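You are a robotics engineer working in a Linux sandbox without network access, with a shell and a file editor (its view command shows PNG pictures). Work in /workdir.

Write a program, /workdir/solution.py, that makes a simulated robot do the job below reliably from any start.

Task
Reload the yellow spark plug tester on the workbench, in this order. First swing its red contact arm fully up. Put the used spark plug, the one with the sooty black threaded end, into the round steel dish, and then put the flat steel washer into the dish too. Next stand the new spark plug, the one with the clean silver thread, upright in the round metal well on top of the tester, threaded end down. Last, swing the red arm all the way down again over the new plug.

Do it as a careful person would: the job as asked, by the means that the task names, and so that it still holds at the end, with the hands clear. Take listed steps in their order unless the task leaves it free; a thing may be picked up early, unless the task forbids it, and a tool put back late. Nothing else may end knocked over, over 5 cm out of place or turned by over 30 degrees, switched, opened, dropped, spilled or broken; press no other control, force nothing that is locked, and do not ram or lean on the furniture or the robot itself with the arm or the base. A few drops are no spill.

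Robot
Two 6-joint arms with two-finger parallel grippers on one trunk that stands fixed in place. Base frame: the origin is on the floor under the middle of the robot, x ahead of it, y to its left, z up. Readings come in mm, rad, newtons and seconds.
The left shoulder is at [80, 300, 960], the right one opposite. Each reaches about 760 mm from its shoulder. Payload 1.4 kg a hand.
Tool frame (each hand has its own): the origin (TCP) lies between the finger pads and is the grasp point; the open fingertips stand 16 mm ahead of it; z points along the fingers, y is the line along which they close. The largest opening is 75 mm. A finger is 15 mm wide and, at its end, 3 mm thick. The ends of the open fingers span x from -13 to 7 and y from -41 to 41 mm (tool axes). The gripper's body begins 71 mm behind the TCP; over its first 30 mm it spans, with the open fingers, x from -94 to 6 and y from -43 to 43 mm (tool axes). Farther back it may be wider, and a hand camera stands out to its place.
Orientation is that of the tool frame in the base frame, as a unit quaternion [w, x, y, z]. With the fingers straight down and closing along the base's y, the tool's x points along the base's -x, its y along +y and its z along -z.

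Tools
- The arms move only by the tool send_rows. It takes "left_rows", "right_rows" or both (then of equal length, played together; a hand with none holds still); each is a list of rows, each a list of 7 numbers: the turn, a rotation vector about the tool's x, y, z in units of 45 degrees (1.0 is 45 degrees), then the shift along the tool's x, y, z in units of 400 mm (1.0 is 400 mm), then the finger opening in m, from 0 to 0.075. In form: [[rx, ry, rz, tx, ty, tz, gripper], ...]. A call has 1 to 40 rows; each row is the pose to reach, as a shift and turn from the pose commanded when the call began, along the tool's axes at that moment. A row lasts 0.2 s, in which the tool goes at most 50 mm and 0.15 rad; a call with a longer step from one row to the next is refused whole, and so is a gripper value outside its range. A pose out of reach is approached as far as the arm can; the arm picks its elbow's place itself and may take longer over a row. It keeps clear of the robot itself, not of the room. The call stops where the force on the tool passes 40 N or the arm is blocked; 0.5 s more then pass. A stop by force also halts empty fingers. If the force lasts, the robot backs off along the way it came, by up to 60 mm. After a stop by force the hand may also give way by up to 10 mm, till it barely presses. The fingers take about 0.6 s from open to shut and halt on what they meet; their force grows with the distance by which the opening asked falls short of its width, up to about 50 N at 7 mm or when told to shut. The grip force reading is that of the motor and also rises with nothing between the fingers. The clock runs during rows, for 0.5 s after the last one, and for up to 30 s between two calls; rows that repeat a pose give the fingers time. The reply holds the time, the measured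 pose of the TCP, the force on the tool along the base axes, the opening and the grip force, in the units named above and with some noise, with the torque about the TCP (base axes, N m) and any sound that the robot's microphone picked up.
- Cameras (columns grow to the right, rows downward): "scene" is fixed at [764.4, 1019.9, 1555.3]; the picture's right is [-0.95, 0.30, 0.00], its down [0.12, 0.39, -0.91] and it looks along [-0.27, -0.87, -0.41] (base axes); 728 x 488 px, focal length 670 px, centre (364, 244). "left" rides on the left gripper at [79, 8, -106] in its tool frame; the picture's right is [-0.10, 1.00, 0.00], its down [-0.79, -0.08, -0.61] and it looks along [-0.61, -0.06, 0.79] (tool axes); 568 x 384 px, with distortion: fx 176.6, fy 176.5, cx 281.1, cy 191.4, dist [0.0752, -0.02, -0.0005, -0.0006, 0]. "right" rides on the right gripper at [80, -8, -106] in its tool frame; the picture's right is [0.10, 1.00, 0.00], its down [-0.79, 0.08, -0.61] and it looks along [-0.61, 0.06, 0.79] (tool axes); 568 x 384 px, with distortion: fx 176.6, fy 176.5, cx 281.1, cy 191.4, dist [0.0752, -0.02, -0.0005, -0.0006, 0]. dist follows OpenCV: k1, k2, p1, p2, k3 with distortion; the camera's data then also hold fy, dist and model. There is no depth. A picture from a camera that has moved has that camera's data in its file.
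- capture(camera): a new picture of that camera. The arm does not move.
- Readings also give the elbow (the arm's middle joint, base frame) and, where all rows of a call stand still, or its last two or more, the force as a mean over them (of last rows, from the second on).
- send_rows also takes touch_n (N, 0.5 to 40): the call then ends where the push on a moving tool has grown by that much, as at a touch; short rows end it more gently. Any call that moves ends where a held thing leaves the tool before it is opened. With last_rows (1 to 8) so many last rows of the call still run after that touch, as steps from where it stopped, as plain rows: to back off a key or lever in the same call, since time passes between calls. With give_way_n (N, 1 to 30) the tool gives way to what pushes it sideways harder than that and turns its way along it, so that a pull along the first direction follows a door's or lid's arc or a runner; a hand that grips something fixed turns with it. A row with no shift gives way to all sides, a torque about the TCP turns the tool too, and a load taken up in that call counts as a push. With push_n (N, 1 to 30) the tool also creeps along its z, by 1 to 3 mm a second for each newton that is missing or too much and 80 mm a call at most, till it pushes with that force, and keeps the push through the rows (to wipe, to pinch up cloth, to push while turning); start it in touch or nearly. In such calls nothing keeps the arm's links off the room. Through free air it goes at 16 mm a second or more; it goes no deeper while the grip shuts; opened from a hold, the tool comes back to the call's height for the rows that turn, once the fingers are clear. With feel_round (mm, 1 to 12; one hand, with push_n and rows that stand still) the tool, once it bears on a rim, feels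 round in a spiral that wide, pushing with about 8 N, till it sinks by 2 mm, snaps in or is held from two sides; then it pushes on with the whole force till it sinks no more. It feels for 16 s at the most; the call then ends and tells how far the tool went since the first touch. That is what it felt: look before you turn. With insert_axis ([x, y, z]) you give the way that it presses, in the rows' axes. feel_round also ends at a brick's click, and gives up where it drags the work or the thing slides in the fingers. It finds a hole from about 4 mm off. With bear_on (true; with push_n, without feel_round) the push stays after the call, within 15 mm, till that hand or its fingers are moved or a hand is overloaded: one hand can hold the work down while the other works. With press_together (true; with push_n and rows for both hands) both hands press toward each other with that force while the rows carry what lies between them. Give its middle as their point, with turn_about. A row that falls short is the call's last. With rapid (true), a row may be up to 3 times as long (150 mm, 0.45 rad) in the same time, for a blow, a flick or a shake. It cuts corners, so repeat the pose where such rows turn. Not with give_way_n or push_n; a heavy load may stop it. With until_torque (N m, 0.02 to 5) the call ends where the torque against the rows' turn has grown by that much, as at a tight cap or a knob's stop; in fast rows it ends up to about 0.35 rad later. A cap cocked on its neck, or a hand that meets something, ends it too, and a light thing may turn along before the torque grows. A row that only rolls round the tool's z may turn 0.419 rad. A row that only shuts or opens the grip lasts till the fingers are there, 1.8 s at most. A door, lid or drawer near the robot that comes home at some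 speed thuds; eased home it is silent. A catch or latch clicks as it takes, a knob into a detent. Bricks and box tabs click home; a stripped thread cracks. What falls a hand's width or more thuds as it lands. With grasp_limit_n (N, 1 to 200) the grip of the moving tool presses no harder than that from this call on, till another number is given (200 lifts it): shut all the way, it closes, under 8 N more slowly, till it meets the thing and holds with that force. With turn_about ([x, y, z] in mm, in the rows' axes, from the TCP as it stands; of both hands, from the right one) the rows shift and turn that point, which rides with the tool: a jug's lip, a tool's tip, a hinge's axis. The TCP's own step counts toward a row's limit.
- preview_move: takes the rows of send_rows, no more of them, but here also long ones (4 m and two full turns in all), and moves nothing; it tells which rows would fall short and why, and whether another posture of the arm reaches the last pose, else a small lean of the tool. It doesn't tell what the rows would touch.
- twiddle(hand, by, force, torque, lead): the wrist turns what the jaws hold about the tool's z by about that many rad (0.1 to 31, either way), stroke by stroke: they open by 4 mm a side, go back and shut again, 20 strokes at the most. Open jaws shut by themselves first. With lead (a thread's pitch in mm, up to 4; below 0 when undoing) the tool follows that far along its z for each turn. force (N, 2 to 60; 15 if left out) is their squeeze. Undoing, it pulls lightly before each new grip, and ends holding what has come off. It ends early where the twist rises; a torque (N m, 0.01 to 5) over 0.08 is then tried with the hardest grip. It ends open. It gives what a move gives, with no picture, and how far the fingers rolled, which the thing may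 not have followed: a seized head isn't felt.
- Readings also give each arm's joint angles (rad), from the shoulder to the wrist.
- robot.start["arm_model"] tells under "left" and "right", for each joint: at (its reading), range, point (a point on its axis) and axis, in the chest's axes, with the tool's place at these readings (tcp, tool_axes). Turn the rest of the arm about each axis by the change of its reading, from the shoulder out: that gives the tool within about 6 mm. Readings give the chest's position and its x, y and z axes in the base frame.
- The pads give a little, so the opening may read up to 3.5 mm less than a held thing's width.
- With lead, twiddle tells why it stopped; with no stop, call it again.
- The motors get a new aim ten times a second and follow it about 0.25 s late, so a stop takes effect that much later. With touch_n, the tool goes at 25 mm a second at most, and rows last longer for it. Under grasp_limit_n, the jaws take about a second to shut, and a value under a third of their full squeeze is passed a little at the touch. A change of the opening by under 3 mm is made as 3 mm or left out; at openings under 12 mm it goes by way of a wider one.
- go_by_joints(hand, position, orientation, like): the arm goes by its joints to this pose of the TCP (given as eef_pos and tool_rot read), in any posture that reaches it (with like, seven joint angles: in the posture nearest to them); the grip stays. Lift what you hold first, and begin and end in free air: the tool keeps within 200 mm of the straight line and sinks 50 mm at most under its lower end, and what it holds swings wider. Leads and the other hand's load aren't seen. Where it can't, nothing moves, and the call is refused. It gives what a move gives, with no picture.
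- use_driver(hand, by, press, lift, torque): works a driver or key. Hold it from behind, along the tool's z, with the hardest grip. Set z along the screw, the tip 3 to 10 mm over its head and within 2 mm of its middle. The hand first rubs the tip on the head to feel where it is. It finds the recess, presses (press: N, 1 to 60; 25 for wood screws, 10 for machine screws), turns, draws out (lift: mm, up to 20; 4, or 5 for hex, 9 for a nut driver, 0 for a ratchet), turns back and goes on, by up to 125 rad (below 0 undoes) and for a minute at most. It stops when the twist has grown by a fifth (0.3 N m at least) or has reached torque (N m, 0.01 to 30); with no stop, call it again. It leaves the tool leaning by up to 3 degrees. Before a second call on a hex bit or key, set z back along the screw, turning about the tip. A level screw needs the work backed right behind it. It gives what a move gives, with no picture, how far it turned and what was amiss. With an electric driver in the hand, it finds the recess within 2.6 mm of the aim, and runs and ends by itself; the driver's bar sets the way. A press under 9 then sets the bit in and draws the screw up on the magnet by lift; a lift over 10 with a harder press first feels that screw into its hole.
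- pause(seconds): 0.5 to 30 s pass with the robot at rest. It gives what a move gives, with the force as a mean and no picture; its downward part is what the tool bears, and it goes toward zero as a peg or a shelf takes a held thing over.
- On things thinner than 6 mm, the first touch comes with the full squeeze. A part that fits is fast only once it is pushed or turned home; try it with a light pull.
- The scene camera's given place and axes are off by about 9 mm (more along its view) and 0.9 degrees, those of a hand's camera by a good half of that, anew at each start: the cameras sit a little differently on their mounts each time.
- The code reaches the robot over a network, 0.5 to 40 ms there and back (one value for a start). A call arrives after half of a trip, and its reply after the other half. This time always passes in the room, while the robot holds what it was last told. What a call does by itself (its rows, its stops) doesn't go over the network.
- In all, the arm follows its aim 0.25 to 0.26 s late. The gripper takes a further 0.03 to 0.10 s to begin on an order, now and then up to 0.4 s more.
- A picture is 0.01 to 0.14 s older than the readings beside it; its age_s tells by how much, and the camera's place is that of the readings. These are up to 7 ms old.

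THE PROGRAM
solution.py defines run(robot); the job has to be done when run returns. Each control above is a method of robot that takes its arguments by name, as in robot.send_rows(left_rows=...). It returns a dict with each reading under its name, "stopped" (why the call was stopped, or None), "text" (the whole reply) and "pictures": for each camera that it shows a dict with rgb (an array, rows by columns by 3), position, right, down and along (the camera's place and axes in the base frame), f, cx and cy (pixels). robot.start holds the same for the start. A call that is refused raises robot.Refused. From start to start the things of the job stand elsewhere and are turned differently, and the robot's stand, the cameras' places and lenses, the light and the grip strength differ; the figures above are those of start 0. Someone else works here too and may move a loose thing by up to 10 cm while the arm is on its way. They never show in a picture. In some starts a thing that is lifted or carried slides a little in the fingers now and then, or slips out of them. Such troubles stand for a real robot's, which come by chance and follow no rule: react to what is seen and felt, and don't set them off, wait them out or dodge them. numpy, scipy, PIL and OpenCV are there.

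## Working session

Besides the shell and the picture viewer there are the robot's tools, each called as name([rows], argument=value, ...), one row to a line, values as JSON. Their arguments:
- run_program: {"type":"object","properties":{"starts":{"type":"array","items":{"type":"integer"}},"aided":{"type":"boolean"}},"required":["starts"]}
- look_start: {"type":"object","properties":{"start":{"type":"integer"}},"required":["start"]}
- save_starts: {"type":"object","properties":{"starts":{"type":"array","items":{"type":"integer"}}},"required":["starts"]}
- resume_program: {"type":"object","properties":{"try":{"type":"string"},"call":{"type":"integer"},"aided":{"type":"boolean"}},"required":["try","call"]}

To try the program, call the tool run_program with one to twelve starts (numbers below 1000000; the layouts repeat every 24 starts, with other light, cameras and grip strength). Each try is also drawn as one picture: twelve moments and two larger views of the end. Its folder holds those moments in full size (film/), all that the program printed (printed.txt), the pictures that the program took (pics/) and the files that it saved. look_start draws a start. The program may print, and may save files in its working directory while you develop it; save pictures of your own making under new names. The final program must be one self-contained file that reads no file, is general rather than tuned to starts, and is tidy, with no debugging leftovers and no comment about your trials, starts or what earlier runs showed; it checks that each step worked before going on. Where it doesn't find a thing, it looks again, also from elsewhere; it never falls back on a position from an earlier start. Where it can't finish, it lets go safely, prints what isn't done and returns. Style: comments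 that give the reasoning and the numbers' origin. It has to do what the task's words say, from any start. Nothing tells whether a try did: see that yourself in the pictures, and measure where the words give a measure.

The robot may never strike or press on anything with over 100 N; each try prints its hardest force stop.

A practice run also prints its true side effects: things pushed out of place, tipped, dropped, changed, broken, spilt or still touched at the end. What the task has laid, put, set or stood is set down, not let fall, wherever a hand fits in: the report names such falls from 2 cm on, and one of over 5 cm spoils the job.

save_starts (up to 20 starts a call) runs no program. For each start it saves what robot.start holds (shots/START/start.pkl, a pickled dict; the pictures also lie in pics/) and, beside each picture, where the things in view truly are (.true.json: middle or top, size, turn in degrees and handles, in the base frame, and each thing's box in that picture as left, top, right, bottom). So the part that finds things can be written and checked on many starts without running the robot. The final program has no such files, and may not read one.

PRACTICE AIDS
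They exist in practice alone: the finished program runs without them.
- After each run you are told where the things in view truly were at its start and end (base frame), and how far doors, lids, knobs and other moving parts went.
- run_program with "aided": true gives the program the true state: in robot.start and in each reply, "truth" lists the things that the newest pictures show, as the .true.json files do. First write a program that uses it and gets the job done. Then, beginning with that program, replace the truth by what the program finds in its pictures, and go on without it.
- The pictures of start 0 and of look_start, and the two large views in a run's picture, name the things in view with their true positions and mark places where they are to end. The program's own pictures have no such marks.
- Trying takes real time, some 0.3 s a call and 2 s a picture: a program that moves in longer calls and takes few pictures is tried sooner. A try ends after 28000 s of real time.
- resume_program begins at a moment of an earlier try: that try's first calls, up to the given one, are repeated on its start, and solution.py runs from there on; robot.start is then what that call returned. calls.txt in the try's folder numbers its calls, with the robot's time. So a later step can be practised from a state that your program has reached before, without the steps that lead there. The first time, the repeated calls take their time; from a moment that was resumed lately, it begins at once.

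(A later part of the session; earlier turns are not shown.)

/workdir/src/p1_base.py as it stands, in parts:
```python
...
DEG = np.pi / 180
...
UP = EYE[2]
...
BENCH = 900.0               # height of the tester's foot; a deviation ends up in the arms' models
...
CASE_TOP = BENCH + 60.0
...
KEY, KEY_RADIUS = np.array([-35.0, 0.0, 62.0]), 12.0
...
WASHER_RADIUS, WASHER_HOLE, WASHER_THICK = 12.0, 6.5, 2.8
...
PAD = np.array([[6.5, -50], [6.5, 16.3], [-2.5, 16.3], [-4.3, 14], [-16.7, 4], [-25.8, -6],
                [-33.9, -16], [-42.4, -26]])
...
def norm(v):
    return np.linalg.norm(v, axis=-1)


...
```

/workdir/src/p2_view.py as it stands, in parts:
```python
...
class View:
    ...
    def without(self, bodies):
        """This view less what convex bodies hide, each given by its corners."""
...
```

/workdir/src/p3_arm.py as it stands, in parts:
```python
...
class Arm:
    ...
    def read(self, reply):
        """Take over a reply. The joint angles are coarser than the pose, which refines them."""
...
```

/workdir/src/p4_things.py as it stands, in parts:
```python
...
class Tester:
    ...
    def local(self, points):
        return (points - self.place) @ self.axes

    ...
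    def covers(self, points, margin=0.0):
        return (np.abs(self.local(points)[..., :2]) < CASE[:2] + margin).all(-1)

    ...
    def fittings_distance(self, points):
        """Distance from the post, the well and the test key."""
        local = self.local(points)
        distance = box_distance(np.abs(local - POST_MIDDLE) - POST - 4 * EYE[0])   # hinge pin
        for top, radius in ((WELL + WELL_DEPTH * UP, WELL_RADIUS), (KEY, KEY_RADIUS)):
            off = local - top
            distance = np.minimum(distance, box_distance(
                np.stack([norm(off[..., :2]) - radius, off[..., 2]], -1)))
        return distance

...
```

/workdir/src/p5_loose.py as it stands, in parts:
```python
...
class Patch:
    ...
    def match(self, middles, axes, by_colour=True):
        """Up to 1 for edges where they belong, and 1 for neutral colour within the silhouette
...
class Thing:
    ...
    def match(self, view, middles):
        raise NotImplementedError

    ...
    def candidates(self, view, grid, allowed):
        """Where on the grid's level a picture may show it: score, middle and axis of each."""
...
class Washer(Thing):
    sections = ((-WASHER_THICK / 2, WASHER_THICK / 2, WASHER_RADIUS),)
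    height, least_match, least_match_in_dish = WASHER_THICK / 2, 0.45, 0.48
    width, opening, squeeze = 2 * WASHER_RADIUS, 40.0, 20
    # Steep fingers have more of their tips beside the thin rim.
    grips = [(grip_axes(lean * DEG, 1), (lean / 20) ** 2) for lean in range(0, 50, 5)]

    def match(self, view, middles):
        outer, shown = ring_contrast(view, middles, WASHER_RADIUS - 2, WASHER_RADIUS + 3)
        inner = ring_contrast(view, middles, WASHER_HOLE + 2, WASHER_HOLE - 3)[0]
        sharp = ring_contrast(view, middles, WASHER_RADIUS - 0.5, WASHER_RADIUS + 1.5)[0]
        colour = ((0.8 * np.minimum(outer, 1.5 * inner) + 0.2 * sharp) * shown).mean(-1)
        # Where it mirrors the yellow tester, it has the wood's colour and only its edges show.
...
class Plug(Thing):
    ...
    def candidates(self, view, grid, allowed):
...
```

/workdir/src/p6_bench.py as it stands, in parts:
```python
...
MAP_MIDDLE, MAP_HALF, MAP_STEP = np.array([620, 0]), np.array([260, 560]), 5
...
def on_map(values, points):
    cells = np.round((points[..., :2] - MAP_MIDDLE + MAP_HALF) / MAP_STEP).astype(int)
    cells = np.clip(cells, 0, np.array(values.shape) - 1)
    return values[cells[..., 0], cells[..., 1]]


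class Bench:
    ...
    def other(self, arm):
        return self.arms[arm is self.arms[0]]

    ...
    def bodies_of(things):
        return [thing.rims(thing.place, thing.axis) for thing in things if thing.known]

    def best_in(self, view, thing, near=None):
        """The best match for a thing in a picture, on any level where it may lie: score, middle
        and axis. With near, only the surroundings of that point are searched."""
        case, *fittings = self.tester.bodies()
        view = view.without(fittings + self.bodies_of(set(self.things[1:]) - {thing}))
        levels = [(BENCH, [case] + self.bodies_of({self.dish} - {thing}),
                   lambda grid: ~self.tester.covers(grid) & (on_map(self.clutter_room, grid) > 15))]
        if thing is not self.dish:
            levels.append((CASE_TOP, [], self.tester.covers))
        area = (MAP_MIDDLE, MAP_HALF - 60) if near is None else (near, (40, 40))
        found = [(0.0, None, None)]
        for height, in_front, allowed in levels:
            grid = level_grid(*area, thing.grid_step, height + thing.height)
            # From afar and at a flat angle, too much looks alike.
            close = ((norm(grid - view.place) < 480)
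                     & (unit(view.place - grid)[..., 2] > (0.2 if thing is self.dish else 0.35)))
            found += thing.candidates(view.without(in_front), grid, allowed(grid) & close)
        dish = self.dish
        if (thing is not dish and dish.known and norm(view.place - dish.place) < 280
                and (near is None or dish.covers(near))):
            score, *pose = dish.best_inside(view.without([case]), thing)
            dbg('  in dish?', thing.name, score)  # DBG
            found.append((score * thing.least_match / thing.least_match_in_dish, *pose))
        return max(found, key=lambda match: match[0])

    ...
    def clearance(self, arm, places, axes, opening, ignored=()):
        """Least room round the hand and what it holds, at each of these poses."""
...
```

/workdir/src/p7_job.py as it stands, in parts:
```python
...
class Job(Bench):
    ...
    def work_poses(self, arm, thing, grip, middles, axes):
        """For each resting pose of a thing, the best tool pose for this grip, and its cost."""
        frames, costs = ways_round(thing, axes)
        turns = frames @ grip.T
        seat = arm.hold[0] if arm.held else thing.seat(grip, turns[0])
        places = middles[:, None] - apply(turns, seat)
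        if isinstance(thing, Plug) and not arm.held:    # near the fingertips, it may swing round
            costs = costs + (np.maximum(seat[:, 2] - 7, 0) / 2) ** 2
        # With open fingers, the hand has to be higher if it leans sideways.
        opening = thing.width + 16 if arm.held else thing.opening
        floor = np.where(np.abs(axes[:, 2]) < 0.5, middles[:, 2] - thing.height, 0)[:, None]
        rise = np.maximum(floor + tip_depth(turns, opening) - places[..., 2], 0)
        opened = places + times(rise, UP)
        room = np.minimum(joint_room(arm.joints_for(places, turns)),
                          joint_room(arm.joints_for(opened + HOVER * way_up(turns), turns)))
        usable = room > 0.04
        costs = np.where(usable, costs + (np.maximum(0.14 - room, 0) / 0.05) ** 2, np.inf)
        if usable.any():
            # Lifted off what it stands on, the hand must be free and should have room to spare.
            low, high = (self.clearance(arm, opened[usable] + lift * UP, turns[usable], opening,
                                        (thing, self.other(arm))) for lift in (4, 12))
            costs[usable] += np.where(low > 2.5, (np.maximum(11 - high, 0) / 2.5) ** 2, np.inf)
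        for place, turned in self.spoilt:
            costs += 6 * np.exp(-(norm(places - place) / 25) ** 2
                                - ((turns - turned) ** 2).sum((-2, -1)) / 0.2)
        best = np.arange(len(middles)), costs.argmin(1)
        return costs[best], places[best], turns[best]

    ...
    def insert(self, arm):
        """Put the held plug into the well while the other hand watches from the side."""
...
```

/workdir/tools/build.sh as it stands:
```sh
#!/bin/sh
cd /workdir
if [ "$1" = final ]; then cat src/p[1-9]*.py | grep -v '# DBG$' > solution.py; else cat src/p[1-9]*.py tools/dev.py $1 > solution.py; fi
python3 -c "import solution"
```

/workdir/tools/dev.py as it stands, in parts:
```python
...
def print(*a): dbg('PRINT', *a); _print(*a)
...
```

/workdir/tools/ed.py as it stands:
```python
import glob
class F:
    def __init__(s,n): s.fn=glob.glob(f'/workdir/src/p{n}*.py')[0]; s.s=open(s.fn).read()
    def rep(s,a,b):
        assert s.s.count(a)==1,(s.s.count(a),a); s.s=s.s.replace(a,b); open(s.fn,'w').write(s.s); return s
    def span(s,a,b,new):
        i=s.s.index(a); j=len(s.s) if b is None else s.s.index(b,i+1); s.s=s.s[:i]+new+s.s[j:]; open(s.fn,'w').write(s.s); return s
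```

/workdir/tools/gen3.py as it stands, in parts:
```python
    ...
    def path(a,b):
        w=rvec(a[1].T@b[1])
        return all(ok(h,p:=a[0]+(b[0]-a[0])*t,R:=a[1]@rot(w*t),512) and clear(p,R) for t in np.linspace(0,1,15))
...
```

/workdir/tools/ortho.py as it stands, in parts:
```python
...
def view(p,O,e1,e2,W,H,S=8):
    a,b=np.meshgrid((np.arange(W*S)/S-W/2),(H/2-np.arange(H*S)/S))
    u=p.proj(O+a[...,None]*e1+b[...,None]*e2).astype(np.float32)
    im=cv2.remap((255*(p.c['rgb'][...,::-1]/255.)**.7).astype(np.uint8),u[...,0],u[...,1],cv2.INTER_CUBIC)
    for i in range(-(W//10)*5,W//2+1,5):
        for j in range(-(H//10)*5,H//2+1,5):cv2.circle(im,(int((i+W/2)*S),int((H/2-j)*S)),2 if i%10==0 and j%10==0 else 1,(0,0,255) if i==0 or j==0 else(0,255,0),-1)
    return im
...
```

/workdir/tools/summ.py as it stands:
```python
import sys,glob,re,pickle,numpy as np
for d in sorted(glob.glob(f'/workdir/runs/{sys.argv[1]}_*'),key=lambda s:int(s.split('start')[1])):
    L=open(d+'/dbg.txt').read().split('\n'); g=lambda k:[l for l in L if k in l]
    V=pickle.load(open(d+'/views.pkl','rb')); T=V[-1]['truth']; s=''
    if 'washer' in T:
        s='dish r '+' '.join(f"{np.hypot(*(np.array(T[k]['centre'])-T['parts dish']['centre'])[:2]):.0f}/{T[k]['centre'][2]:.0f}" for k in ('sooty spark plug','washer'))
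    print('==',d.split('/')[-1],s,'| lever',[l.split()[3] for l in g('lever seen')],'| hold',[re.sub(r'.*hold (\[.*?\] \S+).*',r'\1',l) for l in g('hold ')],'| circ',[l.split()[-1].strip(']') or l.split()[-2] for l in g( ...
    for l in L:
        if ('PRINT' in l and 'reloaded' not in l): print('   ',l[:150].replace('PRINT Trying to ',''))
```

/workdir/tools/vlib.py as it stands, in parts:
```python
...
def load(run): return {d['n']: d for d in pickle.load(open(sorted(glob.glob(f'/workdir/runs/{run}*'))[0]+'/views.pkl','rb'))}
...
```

```bash
cd /workdir && cat > /tmp/k.py <<'E'
import sys; sys.path.insert(0,'/workdir/tools')
from vlib import *
for d in sorted(glob.glob('/workdir/runs/02[5-8]*')):
    V=pickle.load(open(d+'/views.pkl','rb')); o=[]
    for v in V:
        if not v['tester']: continue
        t=Tester(*v['tester']); (p,a),op,held,_=v['arms'][v['hand']]
        if held or abs(op-44)>1.5 or not t.covers(p) or p[2]>992: continue
        best=[]
        for w in (44,30,13):
            tips=t.local(p+np.array([[x,s*(w/2+y),z] for x,z in PAD[1:5] for s in(1,-1) for y in (0,2.7)])@a.T); tips[:,2]-=tips[:,2].min()
            low=tips[tips[:,2]<3]; best.append((norm((low-KEY)[:,:2])-12).min())
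        pl,ax,_=v['things']['used plug']
        o.append(f"{np.array(best).round()} plug {t.local(pl)[:2].round()} {np.arctan2(*(ax@t.axes)[1::-1])/DEG:.0f}")
    print(d[-10:],o)
E
python3 /tmp/k.py
```

```text
25_start20 ['[30. 24. 17.] plug [-12. -18.] 29']
25_start21 ['[24. 19. 13.] plug [-13. -17.] 29', '[31. 26. 21.] plug [-20. -24.] 51', '[29. 24. 19.] plug [-19. -24.] 51']
26_start17 ['[26. 21. 14.] plug [-13. -17.] 30']
26_start22 ['[27. 22. 15.] plug [-14. -17.] 30']
27_start31 ['[24. 19. 13.] plug [-13. -17.] 29']
27_start36 ['[27. 22. 15.] plug [-13. -17.] 30']
27_start37 ['[28. 22. 14.] plug [-12. -17.] 30']
27_start38 ['[27. 21. 15.] plug [-11. -18.] 27']
8_start100 ['[23. 18. 12.] plug [-13. -16.] 33']
8_start101 ['[27. 21. 15.] plug [-12. -17.] 29']
8_start102 ['[25. 20. 14.] plug [-13. -17.] 34']
8_start103 ['[30. 24. 18.] plug [-10. -18.] 26']
8_start104 ['[28. 22. 15.] plug [-13. -17.] 30']
8_start105 ['[30. 24. 17.] plug [-12. -18.] 29']
8_start106 ['[31. 25. 18.] plug [-12. -18.] 29', '[26. 22. 18.] plug [-33. -25.] 51']
8_start107 ['[30. 24. 16.] plug [-11. -18.] 28']
28_start96 ['[26. 20. 14.] plug [-13. -18.] 30']
28_start97 ['[25. 20. 13.] plug [-11. -17.] 28']
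28_start98 ['[32. 26. 19.] plug [-12. -18.] 29']
28_start99 ['[27. 21. 14.] plug [-10. -14.] 34']
```

```bash
cd /workdir && cat > /tmp/e.py <<'E'
exec(open('/workdir/tools/ed.py').read())
F(5).rep("""    width, opening, squeeze = 2 * WASHER_RADIUS, 40.0, 20
""","""    # Only 2 mm of the fingertips hold it; from a hard grip, it would shoot off if it slipped.
    width, opening, squeeze = 2 * WASHER_RADIUS, 40.0, 8
""")
f=F(4)
f.rep('''        """Distance from the post, the well and the test key."""''','''        """Distance from the post, the well and the test key. A light touch presses the key, so
        it is given a wide berth."""''')
f.rep("(KEY, KEY_RADIUS)):","(KEY + 6 * UP, KEY_RADIUS + 3)):")
f=F(6)
f.span("        levels = [(BENCH, [case]","        area = (MAP_MIDDLE",'''        levels = [(BENCH, [case] + self.bodies_of({self.dish} - {thing}), self.is_on_bench)]
        if thing is not self.dish:
            levels.append((CASE_TOP, [], self.is_on_case))
''')
f.rep('''    def best_in(self''','''    def is_on_bench(self, points):
        return ~self.tester.covers(points) & (on_map(self.clutter_room, points) > 15)

    def is_on_case(self, points):
        """Not on its fittings: the round test key looks much like the washer."""
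        return self.tester.covers(points) & (self.tester.fittings_distance(points) > 0)

    def best_in(self''')
f.rep('''            found += thing.candidates(view.without(in_front), grid, allowed(grid) & close)
''','''            matches = thing.candidates(view.without(in_front), grid, allowed(grid) & close)
            found += [match for match in matches if allowed(match[1])]
''')
f=F(7)
f.span("            low, high = (self.clearance(arm, opened[usable]","        for place, turned in self.spoilt",'''            low, *high = (self.clearance(arm, at[usable] + lift * UP, turns[usable], width,
                                         (thing, self.other(arm))) for at, lift, width in
                          ((opened, 4, opening), (opened, 12, opening), (places, 12, thing.width)))
            cramped = (np.maximum(11 - np.minimum(*high), 0) / 2.5) ** 2
            costs[usable] += np.where(low > 2.5, cramped, np.inf)
''')
E
python3 /tmp/e.py; sh tools/build.sh; python3 tools/summ.py 028 | grep '^==' | sed -E 's/^== 028_start(\S+).*\| press (.*)\| lev.*/\1 \2/' | cut -c1-120; grep -h "in well\|cpu" runs/028*/dbg.txt | sed -E 's/^\S+ //; s/\] \[.*//; s/np.//g; s/in well //' | tr '\n' ' '; for s in 96 98; do sed -n '/take new/,$p' runs/028_start$s/dbg.txt | grep -E "PRINT|roll|let go|closed|closing|^\[[0-9]+\] (take|hold)" | sed -E 's/Trying to stand the new plug in the well//' | cut -c1-100 | head -11; done
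```

```text
96 5:3.7/98 8:2.3/97 11:-1.9/94 14:-2.5/94 
97 5:3.4/98 8:2.8/98 11:1.2/97 14:0.7/97 17:-3.3/94 20:-6.1/94 
98 5:4.4/98 8:4.3/98 11:-0.5/94 14:-1.1/94 
99 5:0.7/95 8:-0.8/94 11:-2.4/94 
100 5:2.3/97 8:-1.3/94 11:-3.3/94 
101 5:3.5/98 8:3.4/97 11:-1.2/94 14:-1.3/94 
102 5:3.9/97 8:0.6/94 11:-0.6/94 14:-0.8/94 
103 5:2.8/98 8:1.1/97 11:-3.2/94 14:-4.4/94 
104 5:2.8/97 8:2.8/97 11:-0.9/94 14:-1.2/94 
105 5:3.1/97 8:2.4/97 11:-2.7/94 14:-3.6/94 
106  
107 5:3.0/98 8:2.8/97 11:1.0/97 14:-2.4/94 17:-4.2/94 
[True_, True_ cpu 43.99 [True_, True_ cpu 43.83 [True_, True_ cpu 54.52 [True_, True_ cpu 47.63 [True_, True_ cpu 50.25 [True_, True_ cpu 46.25 cpu 48.85 [True_, True_ cpu 49.10 [True_, True_ cpu 56.93 [True_, True_ cpu 44.50 [True_, True_ cpu 45.32 [True_, True_ cpu 50.01 [97] take new plug left grip 35.00 1.00
[106]   closing [-2.1 1.3 0.4] [ 0.8 -0. 0.1]
[107] closed 11.30 seat [9.8 0. 2.4] seen [ 8. -1.2 4.4] tip 0.44
[114] let go at 0.39
[118] take new plug left grip -10.00 1.00
[127]   closing [-3.2 1.5 1.4] [1. 0.3 0.1]
[128] closed 11.30 seat [5.9 0. 8.1] seen [ 6.9 -3.6 10.2] tip 1.47
[134] hold [-0.3 6.2 3. ] 0.41 off [1.2 0.9 0.6] (tilt 2) tilt 6.33
[134] PRINT : the left hand can't get there with the new plug.
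[144] let go at 4.00
[148] take new plug left grip -10.00 1.00
[83] take new plug left grip 40.00 1.00
[92]   closing [-0.4 2.8 -0.4] [ 1.2 -0.1 -0.2]
[93] PRINT : the new plug isn't properly in the fingers.
[95] take new plug left grip 30.00 1.00
[97] PRINT : the new plug isn't where it was.
[98] take new plug left grip 30.00 1.00
[107]   closing [-4.4 1.3 -0.5] [ 0.7 -0.6 -0.5]
[108] closed 11.90 seat [9.2 0. 2.8] seen [ 5.4 -1. 4.8] tip -0.20
[115] let go at -0.70
[119] take new plug left grip -10.00 1.00
[128]   closing [-3.5 1.3 0.4] [-0.8 -0.8 -0.5]
```

run_program(starts=[106,108,109,110,111,112,113,114], aided=true)

```text
start 106: the program ran to its end; ended at 345 s after 156 calls; force stops 0; side effects: none; picture: runs/029_start106/film.png
truly, at the start (base frame, mm): tester contact arm middle [571.0, -15.0, 1035.0], turned to -4.0 degrees (shut 0.0, open 110.0); sooty spark plug middle [571.0, 40.0, 970.0], turned -180.0 degrees; parts dish middle [593.0, -262.0, 921.0], turned 93.0 degrees; washer middle [468.0, -170.0, 901.0], turned 120.0 degrees; new spark plug middle [596.0, 200.0, 910.0], turned 90.0 degrees; tester well top [571.0, -15.0, 959.0], turned 150.0 degrees; cleaner start key middle [634.0, 395.0, 944.0], slid to -0.0 (shut 0.0, open 2.0); test key middle [598.0, 50.0, 960.0], slid to -0.0 (shut 0.0, open 2.0); spark plug tester middle [580.0, 20.0, 968.0], turned -120.0 degrees; ultrasonic cleaner middle [723.0, 450.0, 975.0], turned -90.0 degrees; right workbench drawer middle [647.0, -29.0, 778.0], slid to 0.0 (shut 0.0, open 415.0); cleaner lid middle [719.0, 450.0, 1054.0], turned to -0.0 degrees (shut 0.0, open 105.0); bench grinder wheels middle [760.0, -360.0, 1025.0], turned to 0.0 degrees (shut 0.0, open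 180.0)
truly, at the end (base frame, mm): tester contact arm middle [570.0, -15.0, 1036.0], turned to -1.7 degrees (shut 0.0, open 110.0); sooty spark plug middle [576.0, -287.0, 924.0], turned 96.0 degrees; parts dish middle [593.0, -262.0, 921.0], turned 93.0 degrees; new spark plug middle [572.0, -15.0, 994.0], turned 80.0 degrees; tester well top [571.0, -15.0, 959.0], turned 149.0 degrees; cleaner start key middle [634.0, 395.0, 944.0], slid to -0.0 (shut 0.0, open 2.0); bench grinder switch middle [685.0, -360.0, 928.0], turned to -7.0 degrees (shut -7.0, open 7.0); test key middle [598.0, 50.0, 960.0], slid to -0.0 (shut 0.0, open 2.0); cleaner lid middle [719.0, 450.0, 1054.0], turned to -0.0 degrees (shut 0.0, open 105.0); spark plug tester middle [580.0, 20.0, 968.0], turned -121.0 degrees; ultrasonic cleaner middle [723.0, 450.0, 975.0], turned -90.0 degrees
truly, parts that move: tester contact arm turns from 0 (shut) to 110 (open) degrees: -4 at the start, -4 to 110 on the way, -1.7 at the end; cleaner start key slides from 0 (shut) to 2 (open) mm: -0 at the start, -0 to -0 on the way, -0 at the end; test key slides from 0 (shut) to 2 (open) mm: -0 at the start, -0 to -0 on the way, -0 at the end; right workbench drawer slides from 0 (shut) to 415 (open) mm: 0 at the start, 0 to 0 on the way, 0 at the end; cleaner lid turns from 0 (shut) to 105 (open) degrees: -0 at the start, -0 to -0 on the way, -0 at the end; bench grinder wheels turns from 0 (shut) to 180 (open) degrees: 0 at the start, 0 to 0 on the way, 0 at the end; bench grinder switch turns from -7 (shut) to 7 (open) degrees: -7 at the start, -7 to -7 on the way, -7 at the end
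The tester is reloaded.

start 108: the program ran to its end; ended at 337 s after 154 calls; force stops 0; side effects: none; picture: runs/029_start108/film.png
truly, at the start (base frame, mm): tester contact arm middle [571.0, 35.0, 1035.0], turned to -4.0 degrees (shut 0.0, open 110.0); sooty spark plug middle [571.0, 90.0, 970.0], turned -180.0 degrees; parts dish middle [542.0, -137.0, 921.0], turned 1.0 degrees; washer middle [490.0, -50.0, 901.0], turned -180.0 degrees; new spark plug middle [596.0, 250.0, 910.0], turned 90.0 degrees; tester well top [571.0, 35.0, 959.0], turned 150.0 degrees; cleaner start key middle [634.0, 445.0, 944.0], slid to -0.0 (shut 0.0, open 2.0); bench grinder switch middle [685.0, -310.0, 928.0], turned to -7.0 degrees (shut -7.0, open 7.0); test key middle [598.0, 100.0, 960.0], slid to -0.0 (shut 0.0, open 2.0); spark plug tester middle [580.0, 70.0, 968.0], turned -120.0 degrees; bench grinder wheels middle [760.0, -310.0, 1025.0], turned to 0.0 degrees (shut 0.0, open 180.0); ultrasonic cleaner middle [723.0, 500.0, 975.0], turned -90.0 degrees; right workbench drawer middle [647.0, 21.0, 778.0], slid to 0.0 (shut 0.0, open 415.0); oil measuring cup middle [800.0, 130.0, 943.0], turned 180.0 degrees
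truly, at the end (base frame, mm): tester contact arm middle [571.0, 35.0, 1036.0], turned to -2.1 degrees (shut 0.0, open 110.0); sooty spark plug middle [527.0, -164.0, 924.0], turned 98.0 degrees; parts dish middle [542.0, -137.0, 921.0], turned 1.0 degrees; washer middle [518.0, -117.0, 915.0], turned -171.0 degrees; new spark plug middle [572.0, 34.0, 994.0], turned 85.0 degrees; tester well top [571.0, 35.0, 959.0], turned 150.0 degrees; bench grinder switch middle [685.0, -310.0, 928.0], turned to -7.0 degrees (shut -7.0, open 7.0); cleaner start key middle [634.0, 445.0, 944.0], slid to -0.0 (shut 0.0, open 2.0); test key middle [598.0, 100.0, 960.0], slid to -0.0 (shut 0.0, open 2.0); spark plug tester middle [580.0, 70.0, 968.0], turned -120.0 degrees; bench grinder wheels middle [760.0, -310.0, 1025.0], turned to 0.0 degrees (shut 0.0, open 180.0); cleaner lid middle [719.0, 500.0, 1054.0], turned to -0.0 degrees (shut 0.0, open 105.0)
truly, parts that move: tester contact arm turns from 0 (shut) to 110 (open) degrees: -4 at the start, -4 to 110 on the way, -2.1 at the end; cleaner start key slides from 0 (shut) to 2 (open) mm: -0 at the start, -0 to -0 on the way, -0 at the end; bench grinder switch turns from -7 (shut) to 7 (open) degrees: -7 at the start, -7 to -7 on the way, -7 at the end; test key slides from 0 (shut) to 2 (open) mm: -0 at the start, -0 to -0 on the way, -0 at the end; bench grinder wheels turns from 0 (shut) to 180 (open) degrees: 0 at the start, 0 to 0 on the way, 0 at the end; right workbench drawer slides from 0 (shut) to 415 (open) mm: 0 at the start, 0 to 0 on the way, 0 at the end; cleaner lid turns from 0 (shut) to 105 (open) degrees: -0 at the start, -0 to -0 on the way, -0 at the end
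The tester is reloaded.

start 109: the program ran to its end; ended at 373 s after 170 calls; force stops 0; side effects: none; picture: runs/029_start109/film.png
truly, at the start (base frame, mm): tester contact arm middle [571.0, -15.0, 1035.0], turned to -4.0 degrees (shut 0.0, open 110.0); sooty spark plug middle [571.0, 40.0, 970.0], turned -180.0 degrees; parts dish middle [610.0, -305.0, 921.0], turned -8.0 degrees; washer middle [616.0, -97.0, 901.0], turned 60.0 degrees; new spark plug middle [596.0, 200.0, 910.0], turned 90.0 degrees; tester well top [571.0, -15.0, 959.0], turned 150.0 degrees; cleaner start key middle [634.0, 395.0, 944.0], slid to -0.0 (shut 0.0, open 2.0); bench grinder switch middle [685.0, -360.0, 928.0], turned to -7.0 degrees (shut -7.0, open 7.0); test key middle [598.0, 50.0, 960.0], slid to -0.0 (shut 0.0, open 2.0); spark plug tester middle [580.0, 20.0, 968.0], turned -120.0 degrees; ultrasonic cleaner middle [723.0, 450.0, 975.0], turned -90.0 degrees; right workbench drawer middle [647.0, -29.0, 778.0], slid to 0.0 (shut 0.0, open 415.0); cleaner lid middle [719.0, 450.0, 1054.0], turned to -0.0 degrees (shut 0.0, open 105.0); bench grinder wheels middle [760.0, -360.0, 1025.0], turned to 0.0 degrees (shut 0.0, open 180.0); sanding block middle [540.0, 670.0, 915.0], turned -100.0 degrees
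truly, at the end (base frame, mm): tester contact arm middle [571.0, -15.0, 1036.0], turned to -2.0 degrees (shut 0.0, open 110.0); sooty spark plug middle [601.0, -329.0, 924.0], turned 107.0 degrees; parts dish middle [610.0, -305.0, 921.0], turned -8.0 degrees; washer middle [570.0, -295.0, 915.0], turned 39.0 degrees; new spark plug middle [572.0, -16.0, 994.0], turned 101.0 degrees; tester well top [572.0, -16.0, 959.0], turned 150.0 degrees; cleaner start key middle [634.0, 395.0, 944.0], slid to -0.0 (shut 0.0, open 2.0); bench grinder switch middle [685.0, -360.0, 928.0], turned to -7.0 degrees (shut -7.0, open 7.0); test key middle [598.0, 50.0, 960.0], slid to -0.0 (shut 0.0, open 2.0); bench grinder wheels middle [760.0, -360.0, 1025.0], turned to 0.0 degrees (shut 0.0, open 180.0); spark plug tester middle [580.0, 20.0, 968.0], turned -120.0 degrees; cleaner lid middle [719.0, 450.0, 1054.0], turned to -0.0 degrees (shut 0.0, open 105.0); ultrasonic cleaner middle [723.0, 450.0, 975.0], turned -90.0 degrees
truly, parts that move: tester contact arm turns from 0 (shut) to 110 (open) degrees: -4 at the start, -4 to 110 on the way, -2 at the end; cleaner start key slides from 0 (shut) to 2 (open) mm: -0 at the start, -0 to -0 on the way, -0 at the end; bench grinder switch turns from -7 (shut) to 7 (open) degrees: -7 at the start, -7 to -7 on the way, -7 at the end; test key slides from 0 (shut) to 2 (open) mm: -0 at the start, -0 to -0 on the way, -0 at the end; right workbench drawer slides from 0 (shut) to 415 (open) mm: 0 at the start, 0 to 0 on the way, 0 at the end; cleaner lid turns from 0 (shut) to 105 (open) degrees: -0 at the start, -0 to -0 on the way, -0 at the end; bench grinder wheels turns from 0 (shut) to 180 (open) degrees: 0 at the start, 0 to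 0 on the way, 0 at the end
The tester is reloaded.

start 110: the program ran to its end; ended at 376 s after 175 calls; force stops 0; side effects: none; picture: runs/029_start110/film.png
truly, at the start (base frame, mm): tester contact arm middle [571.0, 35.0, 1035.0], turned to -4.0 degrees (shut 0.0, open 110.0); sooty spark plug middle [571.0, 90.0, 970.0], turned -180.0 degrees; parts dish middle [584.0, -192.0, 921.0], turned 40.0 degrees; washer middle [462.0, 45.0, 901.0], turned 38.0 degrees; new spark plug middle [596.0, 250.0, 910.0], turned 90.0 degrees; tester well top [571.0, 35.0, 959.0], turned 150.0 degrees; cleaner start key middle [634.0, 445.0, 944.0], slid to -0.0 (shut 0.0, open 2.0); bench grinder switch middle [685.0, -310.0, 928.0], turned to -7.0 degrees (shut -7.0, open 7.0); test key middle [598.0, 100.0, 960.0], slid to -0.0 (shut 0.0, open 2.0); spark plug tester middle [580.0, 70.0, 968.0], turned -120.0 degrees; bench grinder wheels middle [760.0, -310.0, 1025.0], turned to 0.0 degrees (shut 0.0, open 180.0); ultrasonic cleaner middle [723.0, 500.0, 975.0], turned -90.0 degrees; right workbench drawer middle [647.0, 21.0, 778.0], slid to 0.0 (shut 0.0, open 415.0); cleaner lid middle [719.0, 500.0, 1054.0], turned to -0.0 degrees (shut 0.0, open 105.0); oil measuring cup middle [800.0, 130.0, 943.0], turned 180.0 degrees
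truly, at the end (base frame, mm): tester contact arm middle [572.0, 35.0, 1036.0], turned to -1.8 degrees (shut 0.0, open 110.0); sooty spark plug middle [566.0, -218.0, 924.0], turned 100.0 degrees; parts dish middle [584.0, -192.0, 921.0], turned 40.0 degrees; washer middle [566.0, -177.0, 915.0], turned 95.0 degrees; new spark plug middle [573.0, 35.0, 994.0], turned 95.0 degrees; tester well top [572.0, 35.0, 959.0], turned 150.0 degrees; cleaner start key middle [634.0, 445.0, 944.0], slid to -0.0 (shut 0.0, open 2.0); test key middle [598.0, 100.0, 960.0], slid to -0.0 (shut 0.0, open 2.0); spark plug tester middle [581.0, 70.0, 968.0], turned -120.0 degrees; bench grinder switch middle [685.0, -310.0, 928.0], turned to -7.0 degrees (shut -7.0, open 7.0); cleaner lid middle [719.0, 500.0, 1054.0], turned to -0.0 degrees (shut 0.0, open 105.0); bench grinder wheels middle [760.0, -310.0, 1025.0], turned to 0.0 degrees (shut 0.0, open 180.0); ultrasonic cleaner middle [723.0, 500.0, 975.0], turned -90.0 degrees
truly, parts that move: tester contact arm turns from 0 (shut) to 110 (open) degrees: -4 at the start, -4 to 110 on the way, -1.8 at the end; cleaner start key slides from 0 (shut) to 2 (open) mm: -0 at the start, -0 to -0 on the way, -0 at the end; bench grinder switch turns from -7 (shut) to 7 (open) degrees: -7 at the start, -7 to -7 on the way, -7 at the end; test key slides from 0 (shut) to 2 (open) mm: -0 at the start, -0 to -0 on the way, -0 at the end; bench grinder wheels turns from 0 (shut) to 180 (open) degrees: 0 at the start, 0 to 0 on the way, 0 at the end; right workbench drawer slides from 0 (shut) to 415 (open) mm: 0 at the start, 0 to 0 on the way, 0 at the end; cleaner lid turns from 0 (shut) to 105 (open) degrees: -0 at the start, -0 to -0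 on the way, -0 at the end
Trying to put the washer into the dish: the washer isn't where it was.
Trying to put the washer into the dish: the washer isn't properly in the fingers.
Trying to put the washer into the dish: the washer isn't where it was.
The tester is reloaded.

start 111: the program ran to its end; ended at 344 s after 158 calls; force stops 0; side effects: none; picture: runs/029_start111/film.png
truly, at the start (base frame, mm): tester contact arm middle [571.0, -15.0, 1035.0], turned to -4.0 degrees (shut 0.0, open 110.0); sooty spark plug middle [571.0, 40.0, 970.0], turned -180.0 degrees; parts dish middle [551.0, -283.0, 921.0], turned 94.0 degrees; washer middle [462.0, -121.0, 901.0], turned 16.0 degrees; new spark plug middle [596.0, 200.0, 910.0], turned 90.0 degrees; tester well top [571.0, -15.0, 959.0], turned 150.0 degrees; cleaner start key middle [634.0, 395.0, 944.0], slid to -0.0 (shut 0.0, open 2.0); test key middle [598.0, 50.0, 960.0], slid to -0.0 (shut 0.0, open 2.0); spark plug tester middle [580.0, 20.0, 968.0], turned -120.0 degrees; ultrasonic cleaner middle [723.0, 450.0, 975.0], turned -90.0 degrees; cleaner lid middle [719.0, 450.0, 1054.0], turned to -0.0 degrees (shut 0.0, open 105.0); sanding block middle [540.0, 670.0, 915.0], turned -100.0 degrees; right workbench drawer middle [647.0, -29.0, 778.0], slid to 0.0 (shut 0.0, open 415.0)
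truly, at the end (base frame, mm): tester contact arm middle [571.0, -15.0, 1036.0], turned to -2.2 degrees (shut 0.0, open 110.0); sooty spark plug middle [534.0, -309.0, 924.0], turned 99.0 degrees; parts dish middle [551.0, -283.0, 921.0], turned 94.0 degrees; washer middle [512.0, -271.0, 915.0], turned -6.0 degrees; new spark plug middle [572.0, -16.0, 993.0], turned 98.0 degrees; tester well top [571.0, -15.0, 959.0], turned 150.0 degrees; cleaner start key middle [634.0, 395.0, 944.0], slid to -0.0 (shut 0.0, open 2.0); bench grinder switch middle [685.0, -360.0, 928.0], turned to -7.0 degrees (shut -7.0, open 7.0); test key middle [598.0, 50.0, 960.0], slid to -0.0 (shut 0.0, open 2.0); cleaner lid middle [719.0, 450.0, 1054.0], turned to -0.0 degrees (shut 0.0, open 105.0); spark plug tester middle [580.0, 20.0, 968.0], turned -120.0 degrees; bench grinder wheels middle [760.0, -360.0, 1025.0], turned to 0.0 degrees (shut 0.0, open 180.0); ultrasonic cleaner middle [723.0, 450.0, 975.0], turned -90.0 degrees
truly, parts that move: tester contact arm turns from 0 (shut) to 110 (open) degrees: -4 at the start, -4 to 110 on the way, -2.2 at the end; cleaner start key slides from 0 (shut) to 2 (open) mm: -0 at the start, -0 to -0 on the way, -0 at the end; test key slides from 0 (shut) to 2 (open) mm: -0 at the start, -0 to -0 on the way, -0 at the end; cleaner lid turns from 0 (shut) to 105 (open) degrees: -0 at the start, -0 to -0 on the way, -0 at the end; right workbench drawer slides from 0 (shut) to 415 (open) mm: 0 at the start, 0 to 0 on the way, 0 at the end; bench grinder switch turns from -7 (shut) to 7 (open) degrees: -7 at the start, -7 to -7 on the way, -7 at the end; bench grinder wheels turns from 0 (shut) to 180 (open) degrees: 0 at the start, 0 to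 0 on the way, 0 at the end
The tester is reloaded.

start 112: the program ran to its end; ended at 375 s after 167 calls; force stops 0; side effects: none; picture: runs/029_start112/film.png
truly, at the start (base frame, mm): tester contact arm middle [571.0, 35.0, 1035.0], turned to -4.0 degrees (shut 0.0, open 110.0); sooty spark plug middle [571.0, 90.0, 970.0], turned -180.0 degrees; parts dish middle [534.0, -222.0, 921.0], turned 138.0 degrees; washer middle [459.0, -45.0, 901.0], turned 0.0 degrees; new spark plug middle [596.0, 250.0, 910.0], turned 90.0 degrees; tester well top [571.0, 35.0, 959.0], turned 150.0 degrees; cleaner start key middle [634.0, 445.0, 944.0], slid to -0.0 (shut 0.0, open 2.0); test key middle [598.0, 100.0, 960.0], slid to -0.0 (shut 0.0, open 2.0); spark plug tester middle [580.0, 70.0, 968.0], turned -120.0 degrees; right workbench drawer middle [647.0, 21.0, 778.0], slid to 0.0 (shut 0.0, open 415.0); ultrasonic cleaner middle [723.0, 500.0, 975.0], turned -90.0 degrees; cleaner lid middle [719.0, 500.0, 1054.0], turned to -0.0 degrees (shut 0.0, open 105.0); oil measuring cup middle [800.0, 130.0, 943.0], turned 180.0 degrees; sanding block middle [540.0, 720.0, 915.0], turned -100.0 degrees
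truly, at the end (base frame, mm): tester contact arm middle [571.0, 35.0, 1036.0], turned to -2.1 degrees (shut 0.0, open 110.0); sooty spark plug middle [520.0, -246.0, 924.0], turned 102.0 degrees; parts dish middle [534.0, -222.0, 921.0], turned 138.0 degrees; washer middle [499.0, -213.0, 915.0], turned -37.0 degrees; new spark plug middle [572.0, 34.0, 994.0], turned 86.0 degrees; tester well top [571.0, 35.0, 959.0], turned 150.0 degrees; bench grinder switch middle [685.0, -310.0, 928.0], turned to -7.0 degrees (shut -7.0, open 7.0); cleaner start key middle [634.0, 445.0, 944.0], slid to -0.0 (shut 0.0, open 2.0); test key middle [598.0, 100.0, 960.0], slid to -0.0 (shut 0.0, open 2.0); spark plug tester middle [580.0, 70.0, 968.0], turned -120.0 degrees; bench grinder wheels middle [760.0, -310.0, 1025.0], turned to 0.0 degrees (shut 0.0, open 180.0)
truly, parts that move: tester contact arm turns from 0 (shut) to 110 (open) degrees: -4 at the start, -4 to 110 on the way, -2.1 at the end; cleaner start key slides from 0 (shut) to 2 (open) mm: -0 at the start, -0 to -0 on the way, -0 at the end; test key slides from 0 (shut) to 2 (open) mm: -0 at the start, -0 to -0 on the way, -0 at the end; right workbench drawer slides from 0 (shut) to 415 (open) mm: 0 at the start, 0 to 0 on the way, 0 at the end; cleaner lid turns from 0 (shut) to 105 (open) degrees: -0 at the start, -0 to -0 on the way, -0 at the end; bench grinder switch turns from -7 (shut) to 7 (open) degrees: -7 at the start, -7 to -7 on the way, -7 at the end; bench grinder wheels turns from 0 (shut) to 180 (open) degrees: 0 at the start, 0 to 0 on the way, 0 at the end
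Trying to stand the new plug in the well: the new plug isn't where it was.
The tester is reloaded.

start 113: the program ran to its end; ended at 346 s after 157 calls; force stops 0; side effects: none; picture: runs/029_start113/film.png
truly, at the start (base frame, mm): tester contact arm middle [571.0, -15.0, 1035.0], turned to -4.0 degrees (shut 0.0, open 110.0); sooty spark plug middle [571.0, 40.0, 970.0], turned -180.0 degrees; parts dish middle [542.0, -214.0, 921.0], turned 82.0 degrees; washer middle [553.0, -102.0, 901.0], turned -110.0 degrees; new spark plug middle [596.0, 200.0, 910.0], turned 90.0 degrees; tester well top [571.0, -15.0, 959.0], turned 150.0 degrees; cleaner start key middle [634.0, 395.0, 944.0], slid to -0.0 (shut 0.0, open 2.0); test key middle [598.0, 50.0, 960.0], slid to -0.0 (shut 0.0, open 2.0); spark plug tester middle [580.0, 20.0, 968.0], turned -120.0 degrees; ultrasonic cleaner middle [723.0, 450.0, 975.0], turned -90.0 degrees; bench grinder switch middle [685.0, -360.0, 928.0], turned to -7.0 degrees (shut -7.0, open 7.0); cleaner lid middle [719.0, 450.0, 1054.0], turned to -0.0 degrees (shut 0.0, open 105.0); sanding block middle [540.0, 670.0, 915.0], turned -100.0 degrees; right workbench drawer middle [647.0, -29.0, 778.0], slid to 0.0 (shut 0.0, open 415.0)
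truly, at the end (base frame, mm): tester contact arm middle [572.0, -16.0, 1036.0], turned to -2.1 degrees (shut 0.0, open 110.0); sooty spark plug middle [531.0, -241.0, 924.0], turned 106.0 degrees; parts dish middle [542.0, -214.0, 921.0], turned 82.0 degrees; washer middle [508.0, -204.0, 915.0], turned -125.0 degrees; new spark plug middle [573.0, -16.0, 994.0], turned 98.0 degrees; tester well top [572.0, -16.0, 959.0], turned 150.0 degrees; cleaner start key middle [634.0, 395.0, 944.0], slid to -0.0 (shut 0.0, open 2.0); bench grinder switch middle [685.0, -360.0, 928.0], turned to -7.0 degrees (shut -7.0, open 7.0); test key middle [598.0, 50.0, 960.0], slid to -0.0 (shut 0.0, open 2.0); spark plug tester middle [581.0, 19.0, 968.0], turned -120.0 degrees; bench grinder wheels middle [760.0, -360.0, 1025.0], turned to 0.0 degrees (shut 0.0, open 180.0); cleaner lid middle [719.0, 450.0, 1054.0], turned to -0.0 degrees (shut 0.0, open 105.0); ultrasonic cleaner middle [723.0, 450.0, 975.0], turned -90.0 degrees; sanding block middle [540.0, 670.0, 915.0], turned -100.0 degrees
truly, parts that move: tester contact arm turns from 0 (shut) to 110 (open) degrees: -4 at the start, -4 to 110 on the way, -2.1 at the end; cleaner start key slides from 0 (shut) to 2 (open) mm: -0 at the start, -0 to -0 on the way, -0 at the end; test key slides from 0 (shut) to 2 (open) mm: -0 at the start, -0 to -0 on the way, -0 at the end; bench grinder switch turns from -7 (shut) to 7 (open) degrees: -7 at the start, -7 to -7 on the way, -7 at the end; cleaner lid turns from 0 (shut) to 105 (open) degrees: -0 at the start, -0 to -0 on the way, -0 at the end; right workbench drawer slides from 0 (shut) to 415 (open) mm: 0 at the start, 0 to 0 on the way, 0 at the end; bench grinder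 wheels turns from 0 (shut) to 180 (open) degrees: 0 at the start, 0 to 0 on the way, 0 at the end
Trying to stand the new plug in the well: the new plug isn't where it was.
The tester is reloaded.

start 114: the program ran to its end; ended at 389 s after 180 calls; force stops 0; side effects: none; picture: runs/029_start114/film.png
truly, at the start (base frame, mm): tester contact arm middle [621.0, 35.0, 1035.0], turned to -4.0 degrees (shut 0.0, open 110.0); sooty spark plug middle [621.0, 90.0, 970.0], turned -180.0 degrees; parts dish middle [562.0, -118.0, 921.0], turned 7.0 degrees; washer middle [514.0, 1.0, 901.0], turned 94.0 degrees; new spark plug middle [646.0, 250.0, 910.0], turned 90.0 degrees; tester well top [621.0, 35.0, 959.0], turned 150.0 degrees; cleaner start key middle [684.0, 445.0, 944.0], slid to -0.0 (shut 0.0, open 2.0); test key middle [648.0, 100.0, 960.0], slid to -0.0 (shut 0.0, open 2.0); spark plug tester middle [630.0, 70.0, 968.0], turned -120.0 degrees; right workbench drawer middle [697.0, 21.0, 778.0], slid to 0.0 (shut 0.0, open 415.0); ultrasonic cleaner middle [773.0, 500.0, 975.0], turned -90.0 degrees; bench grinder wheels middle [810.0, -310.0, 1025.0], turned to 0.0 degrees (shut 0.0, open 180.0)
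truly, at the end (base frame, mm): tester contact arm middle [622.0, 35.0, 1036.0], turned to -1.9 degrees (shut 0.0, open 110.0); sooty spark plug middle [546.0, -146.0, 924.0], turned 93.0 degrees; parts dish middle [562.0, -118.0, 921.0], turned 8.0 degrees; washer middle [542.0, -108.0, 915.0], turned 81.0 degrees; new spark plug middle [622.0, 35.0, 994.0], turned 84.0 degrees; tester well top [622.0, 35.0, 959.0], turned 150.0 degrees; cleaner start key middle [684.0, 445.0, 944.0], slid to -0.0 (shut 0.0, open 2.0); test key middle [648.0, 101.0, 960.0], slid to -0.0 (shut 0.0, open 2.0); spark plug tester middle [631.0, 70.0, 968.0], turned -120.0 degrees; bench grinder switch middle [735.0, -310.0, 928.0], turned to -7.0 degrees (shut -7.0, open 7.0)
truly, parts that move: tester contact arm turns from 0 (shut) to 110 (open) degrees: -4 at the start, -4 to 110 on the way, -1.9 at the end; cleaner start key slides from 0 (shut) to 2 (open) mm: -0 at the start, -0 to -0 on the way, -0 at the end; test key slides from 0 (shut) to 2 (open) mm: -0 at the start, -0 to -0 on the way, -0 at the end; right workbench drawer slides from 0 (shut) to 415 (open) mm: 0 at the start, 0 to 0 on the way, 0 at the end; bench grinder wheels turns from 0 (shut) to 180 (open) degrees: 0 at the start, 0 to 0 on the way, 0 at the end; cleaner lid turns from 0 (shut) to 105 (open) degrees: -0 at the start, -0 to -0 on the way, -0 at the end; bench grinder switch turns from -7 (shut) to 7 (open) degrees: -7 at the start, -7 to -7 on the way, -7 at the end
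Trying to put the washer into the dish: the washer slipped out of the fingers.
The tester is reloaded.
```

```bash
cd /workdir && python3 tools/summ.py 029 | grep '^==' | cut -c8-38 | tr '\n' ';'; echo; python3 tools/slips.py 29; grep -hE "closed (19|2)" runs/029*/dbg.txt | sed -E 's/.*closed (\S+).*tip (\S+)/\1,\2/' | tr '\n' ' '; echo; sed -n '/take washer/,/take new/p' runs/029_start110/dbg.txt | grep -E "PRINT|closed|closing| down |spot washer|\] (take|pose)" | sed -E 's/Trying to put the \w+ into the dish//; s/ room .*//' | cut -c1-100 | sed -n 5,20p
```

```text
start106 dish r 30/924 35/915 |;start108 dish r 31/924 31/915 |;start109 dish r 26/924 41/915 |;start110 dish r 32/924 23/915 |;start111 dish r 31/924 41/915 |;start112 dish r 28/924 36/915 |;start113 dish r 29/924 35/915 |;start114 dish r 32/924 22/915 |;
29:114 washer +1 3 from [525.   0. 901.] moved [6. 4. 0.] goal [] []
23.10,0.79 22.40,-0.03 22.80,0.26 22.70,-0.30 22.40,0.59 23.00,2.00 22.90,-0.27 22.40,0.02 23.10,0.42 
[57] take washer right grip 35.00 1.00
[57] pose right cost 1.48 [443.6 56.2 917.1] z [ 5.7 0. -8.2] lean 0.00
[59]   spot washer 0.52 [445.9 56.8 901.4] off [-1.8  1.2  0.4] (tilt 0)
[63]   down 0.70 0.67 0.54 [-1.4 0.1]
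[64]   down 1.40 0.54 0.36 [-1.4 0.1]
[65]   spot washer 0.62 [449.6 55.5 901.4] off [ 2.  -0.   0.4] (tilt 0)
[66]   closing [-2.4 -1.6 -0.2] [-0.3 -0.2 -0.2]
[67] PRINT : the washer isn't properly in the fingers.
[69] take washer right grip 40.00 1.00
[69] pose right cost 3.30 [444.9 51.9 916.7] z [ 5.1 3.9 -7.7] lean 0.00
[71]   spot washer 0.92 [458.6 57.2 901.4] off [1.  1.4 0.4] (tilt 0)
[71] PRINT : the washer isn't where it was.
[72] take washer right grip 40.00 1.00
[72] pose right cost 4.98 [452.7 58. 916.7] z [ 6.4 -0.8 -7.7] lean 0.00
[74]   spot washer 0.81 [459.1 55.9 901.4] off [1.5 0.1 0.4] (tilt 0)
[78]   down 0.70 4.35 1.18 [-2.1 -1.5]
```

```bash
cd /workdir && sh tools/build.sh final; awk 'length>100{print FNR": "$0}' solution.py; grep -nE "dbg|LOG|DBG|open\(|imwrite|truth" solution.py; md5sum solution.py; cp solution.py /workdir/final_a.py.bak
```

```text
4d89bc4a3ba0d194c810f95ede9b3f6e  solution.py
```

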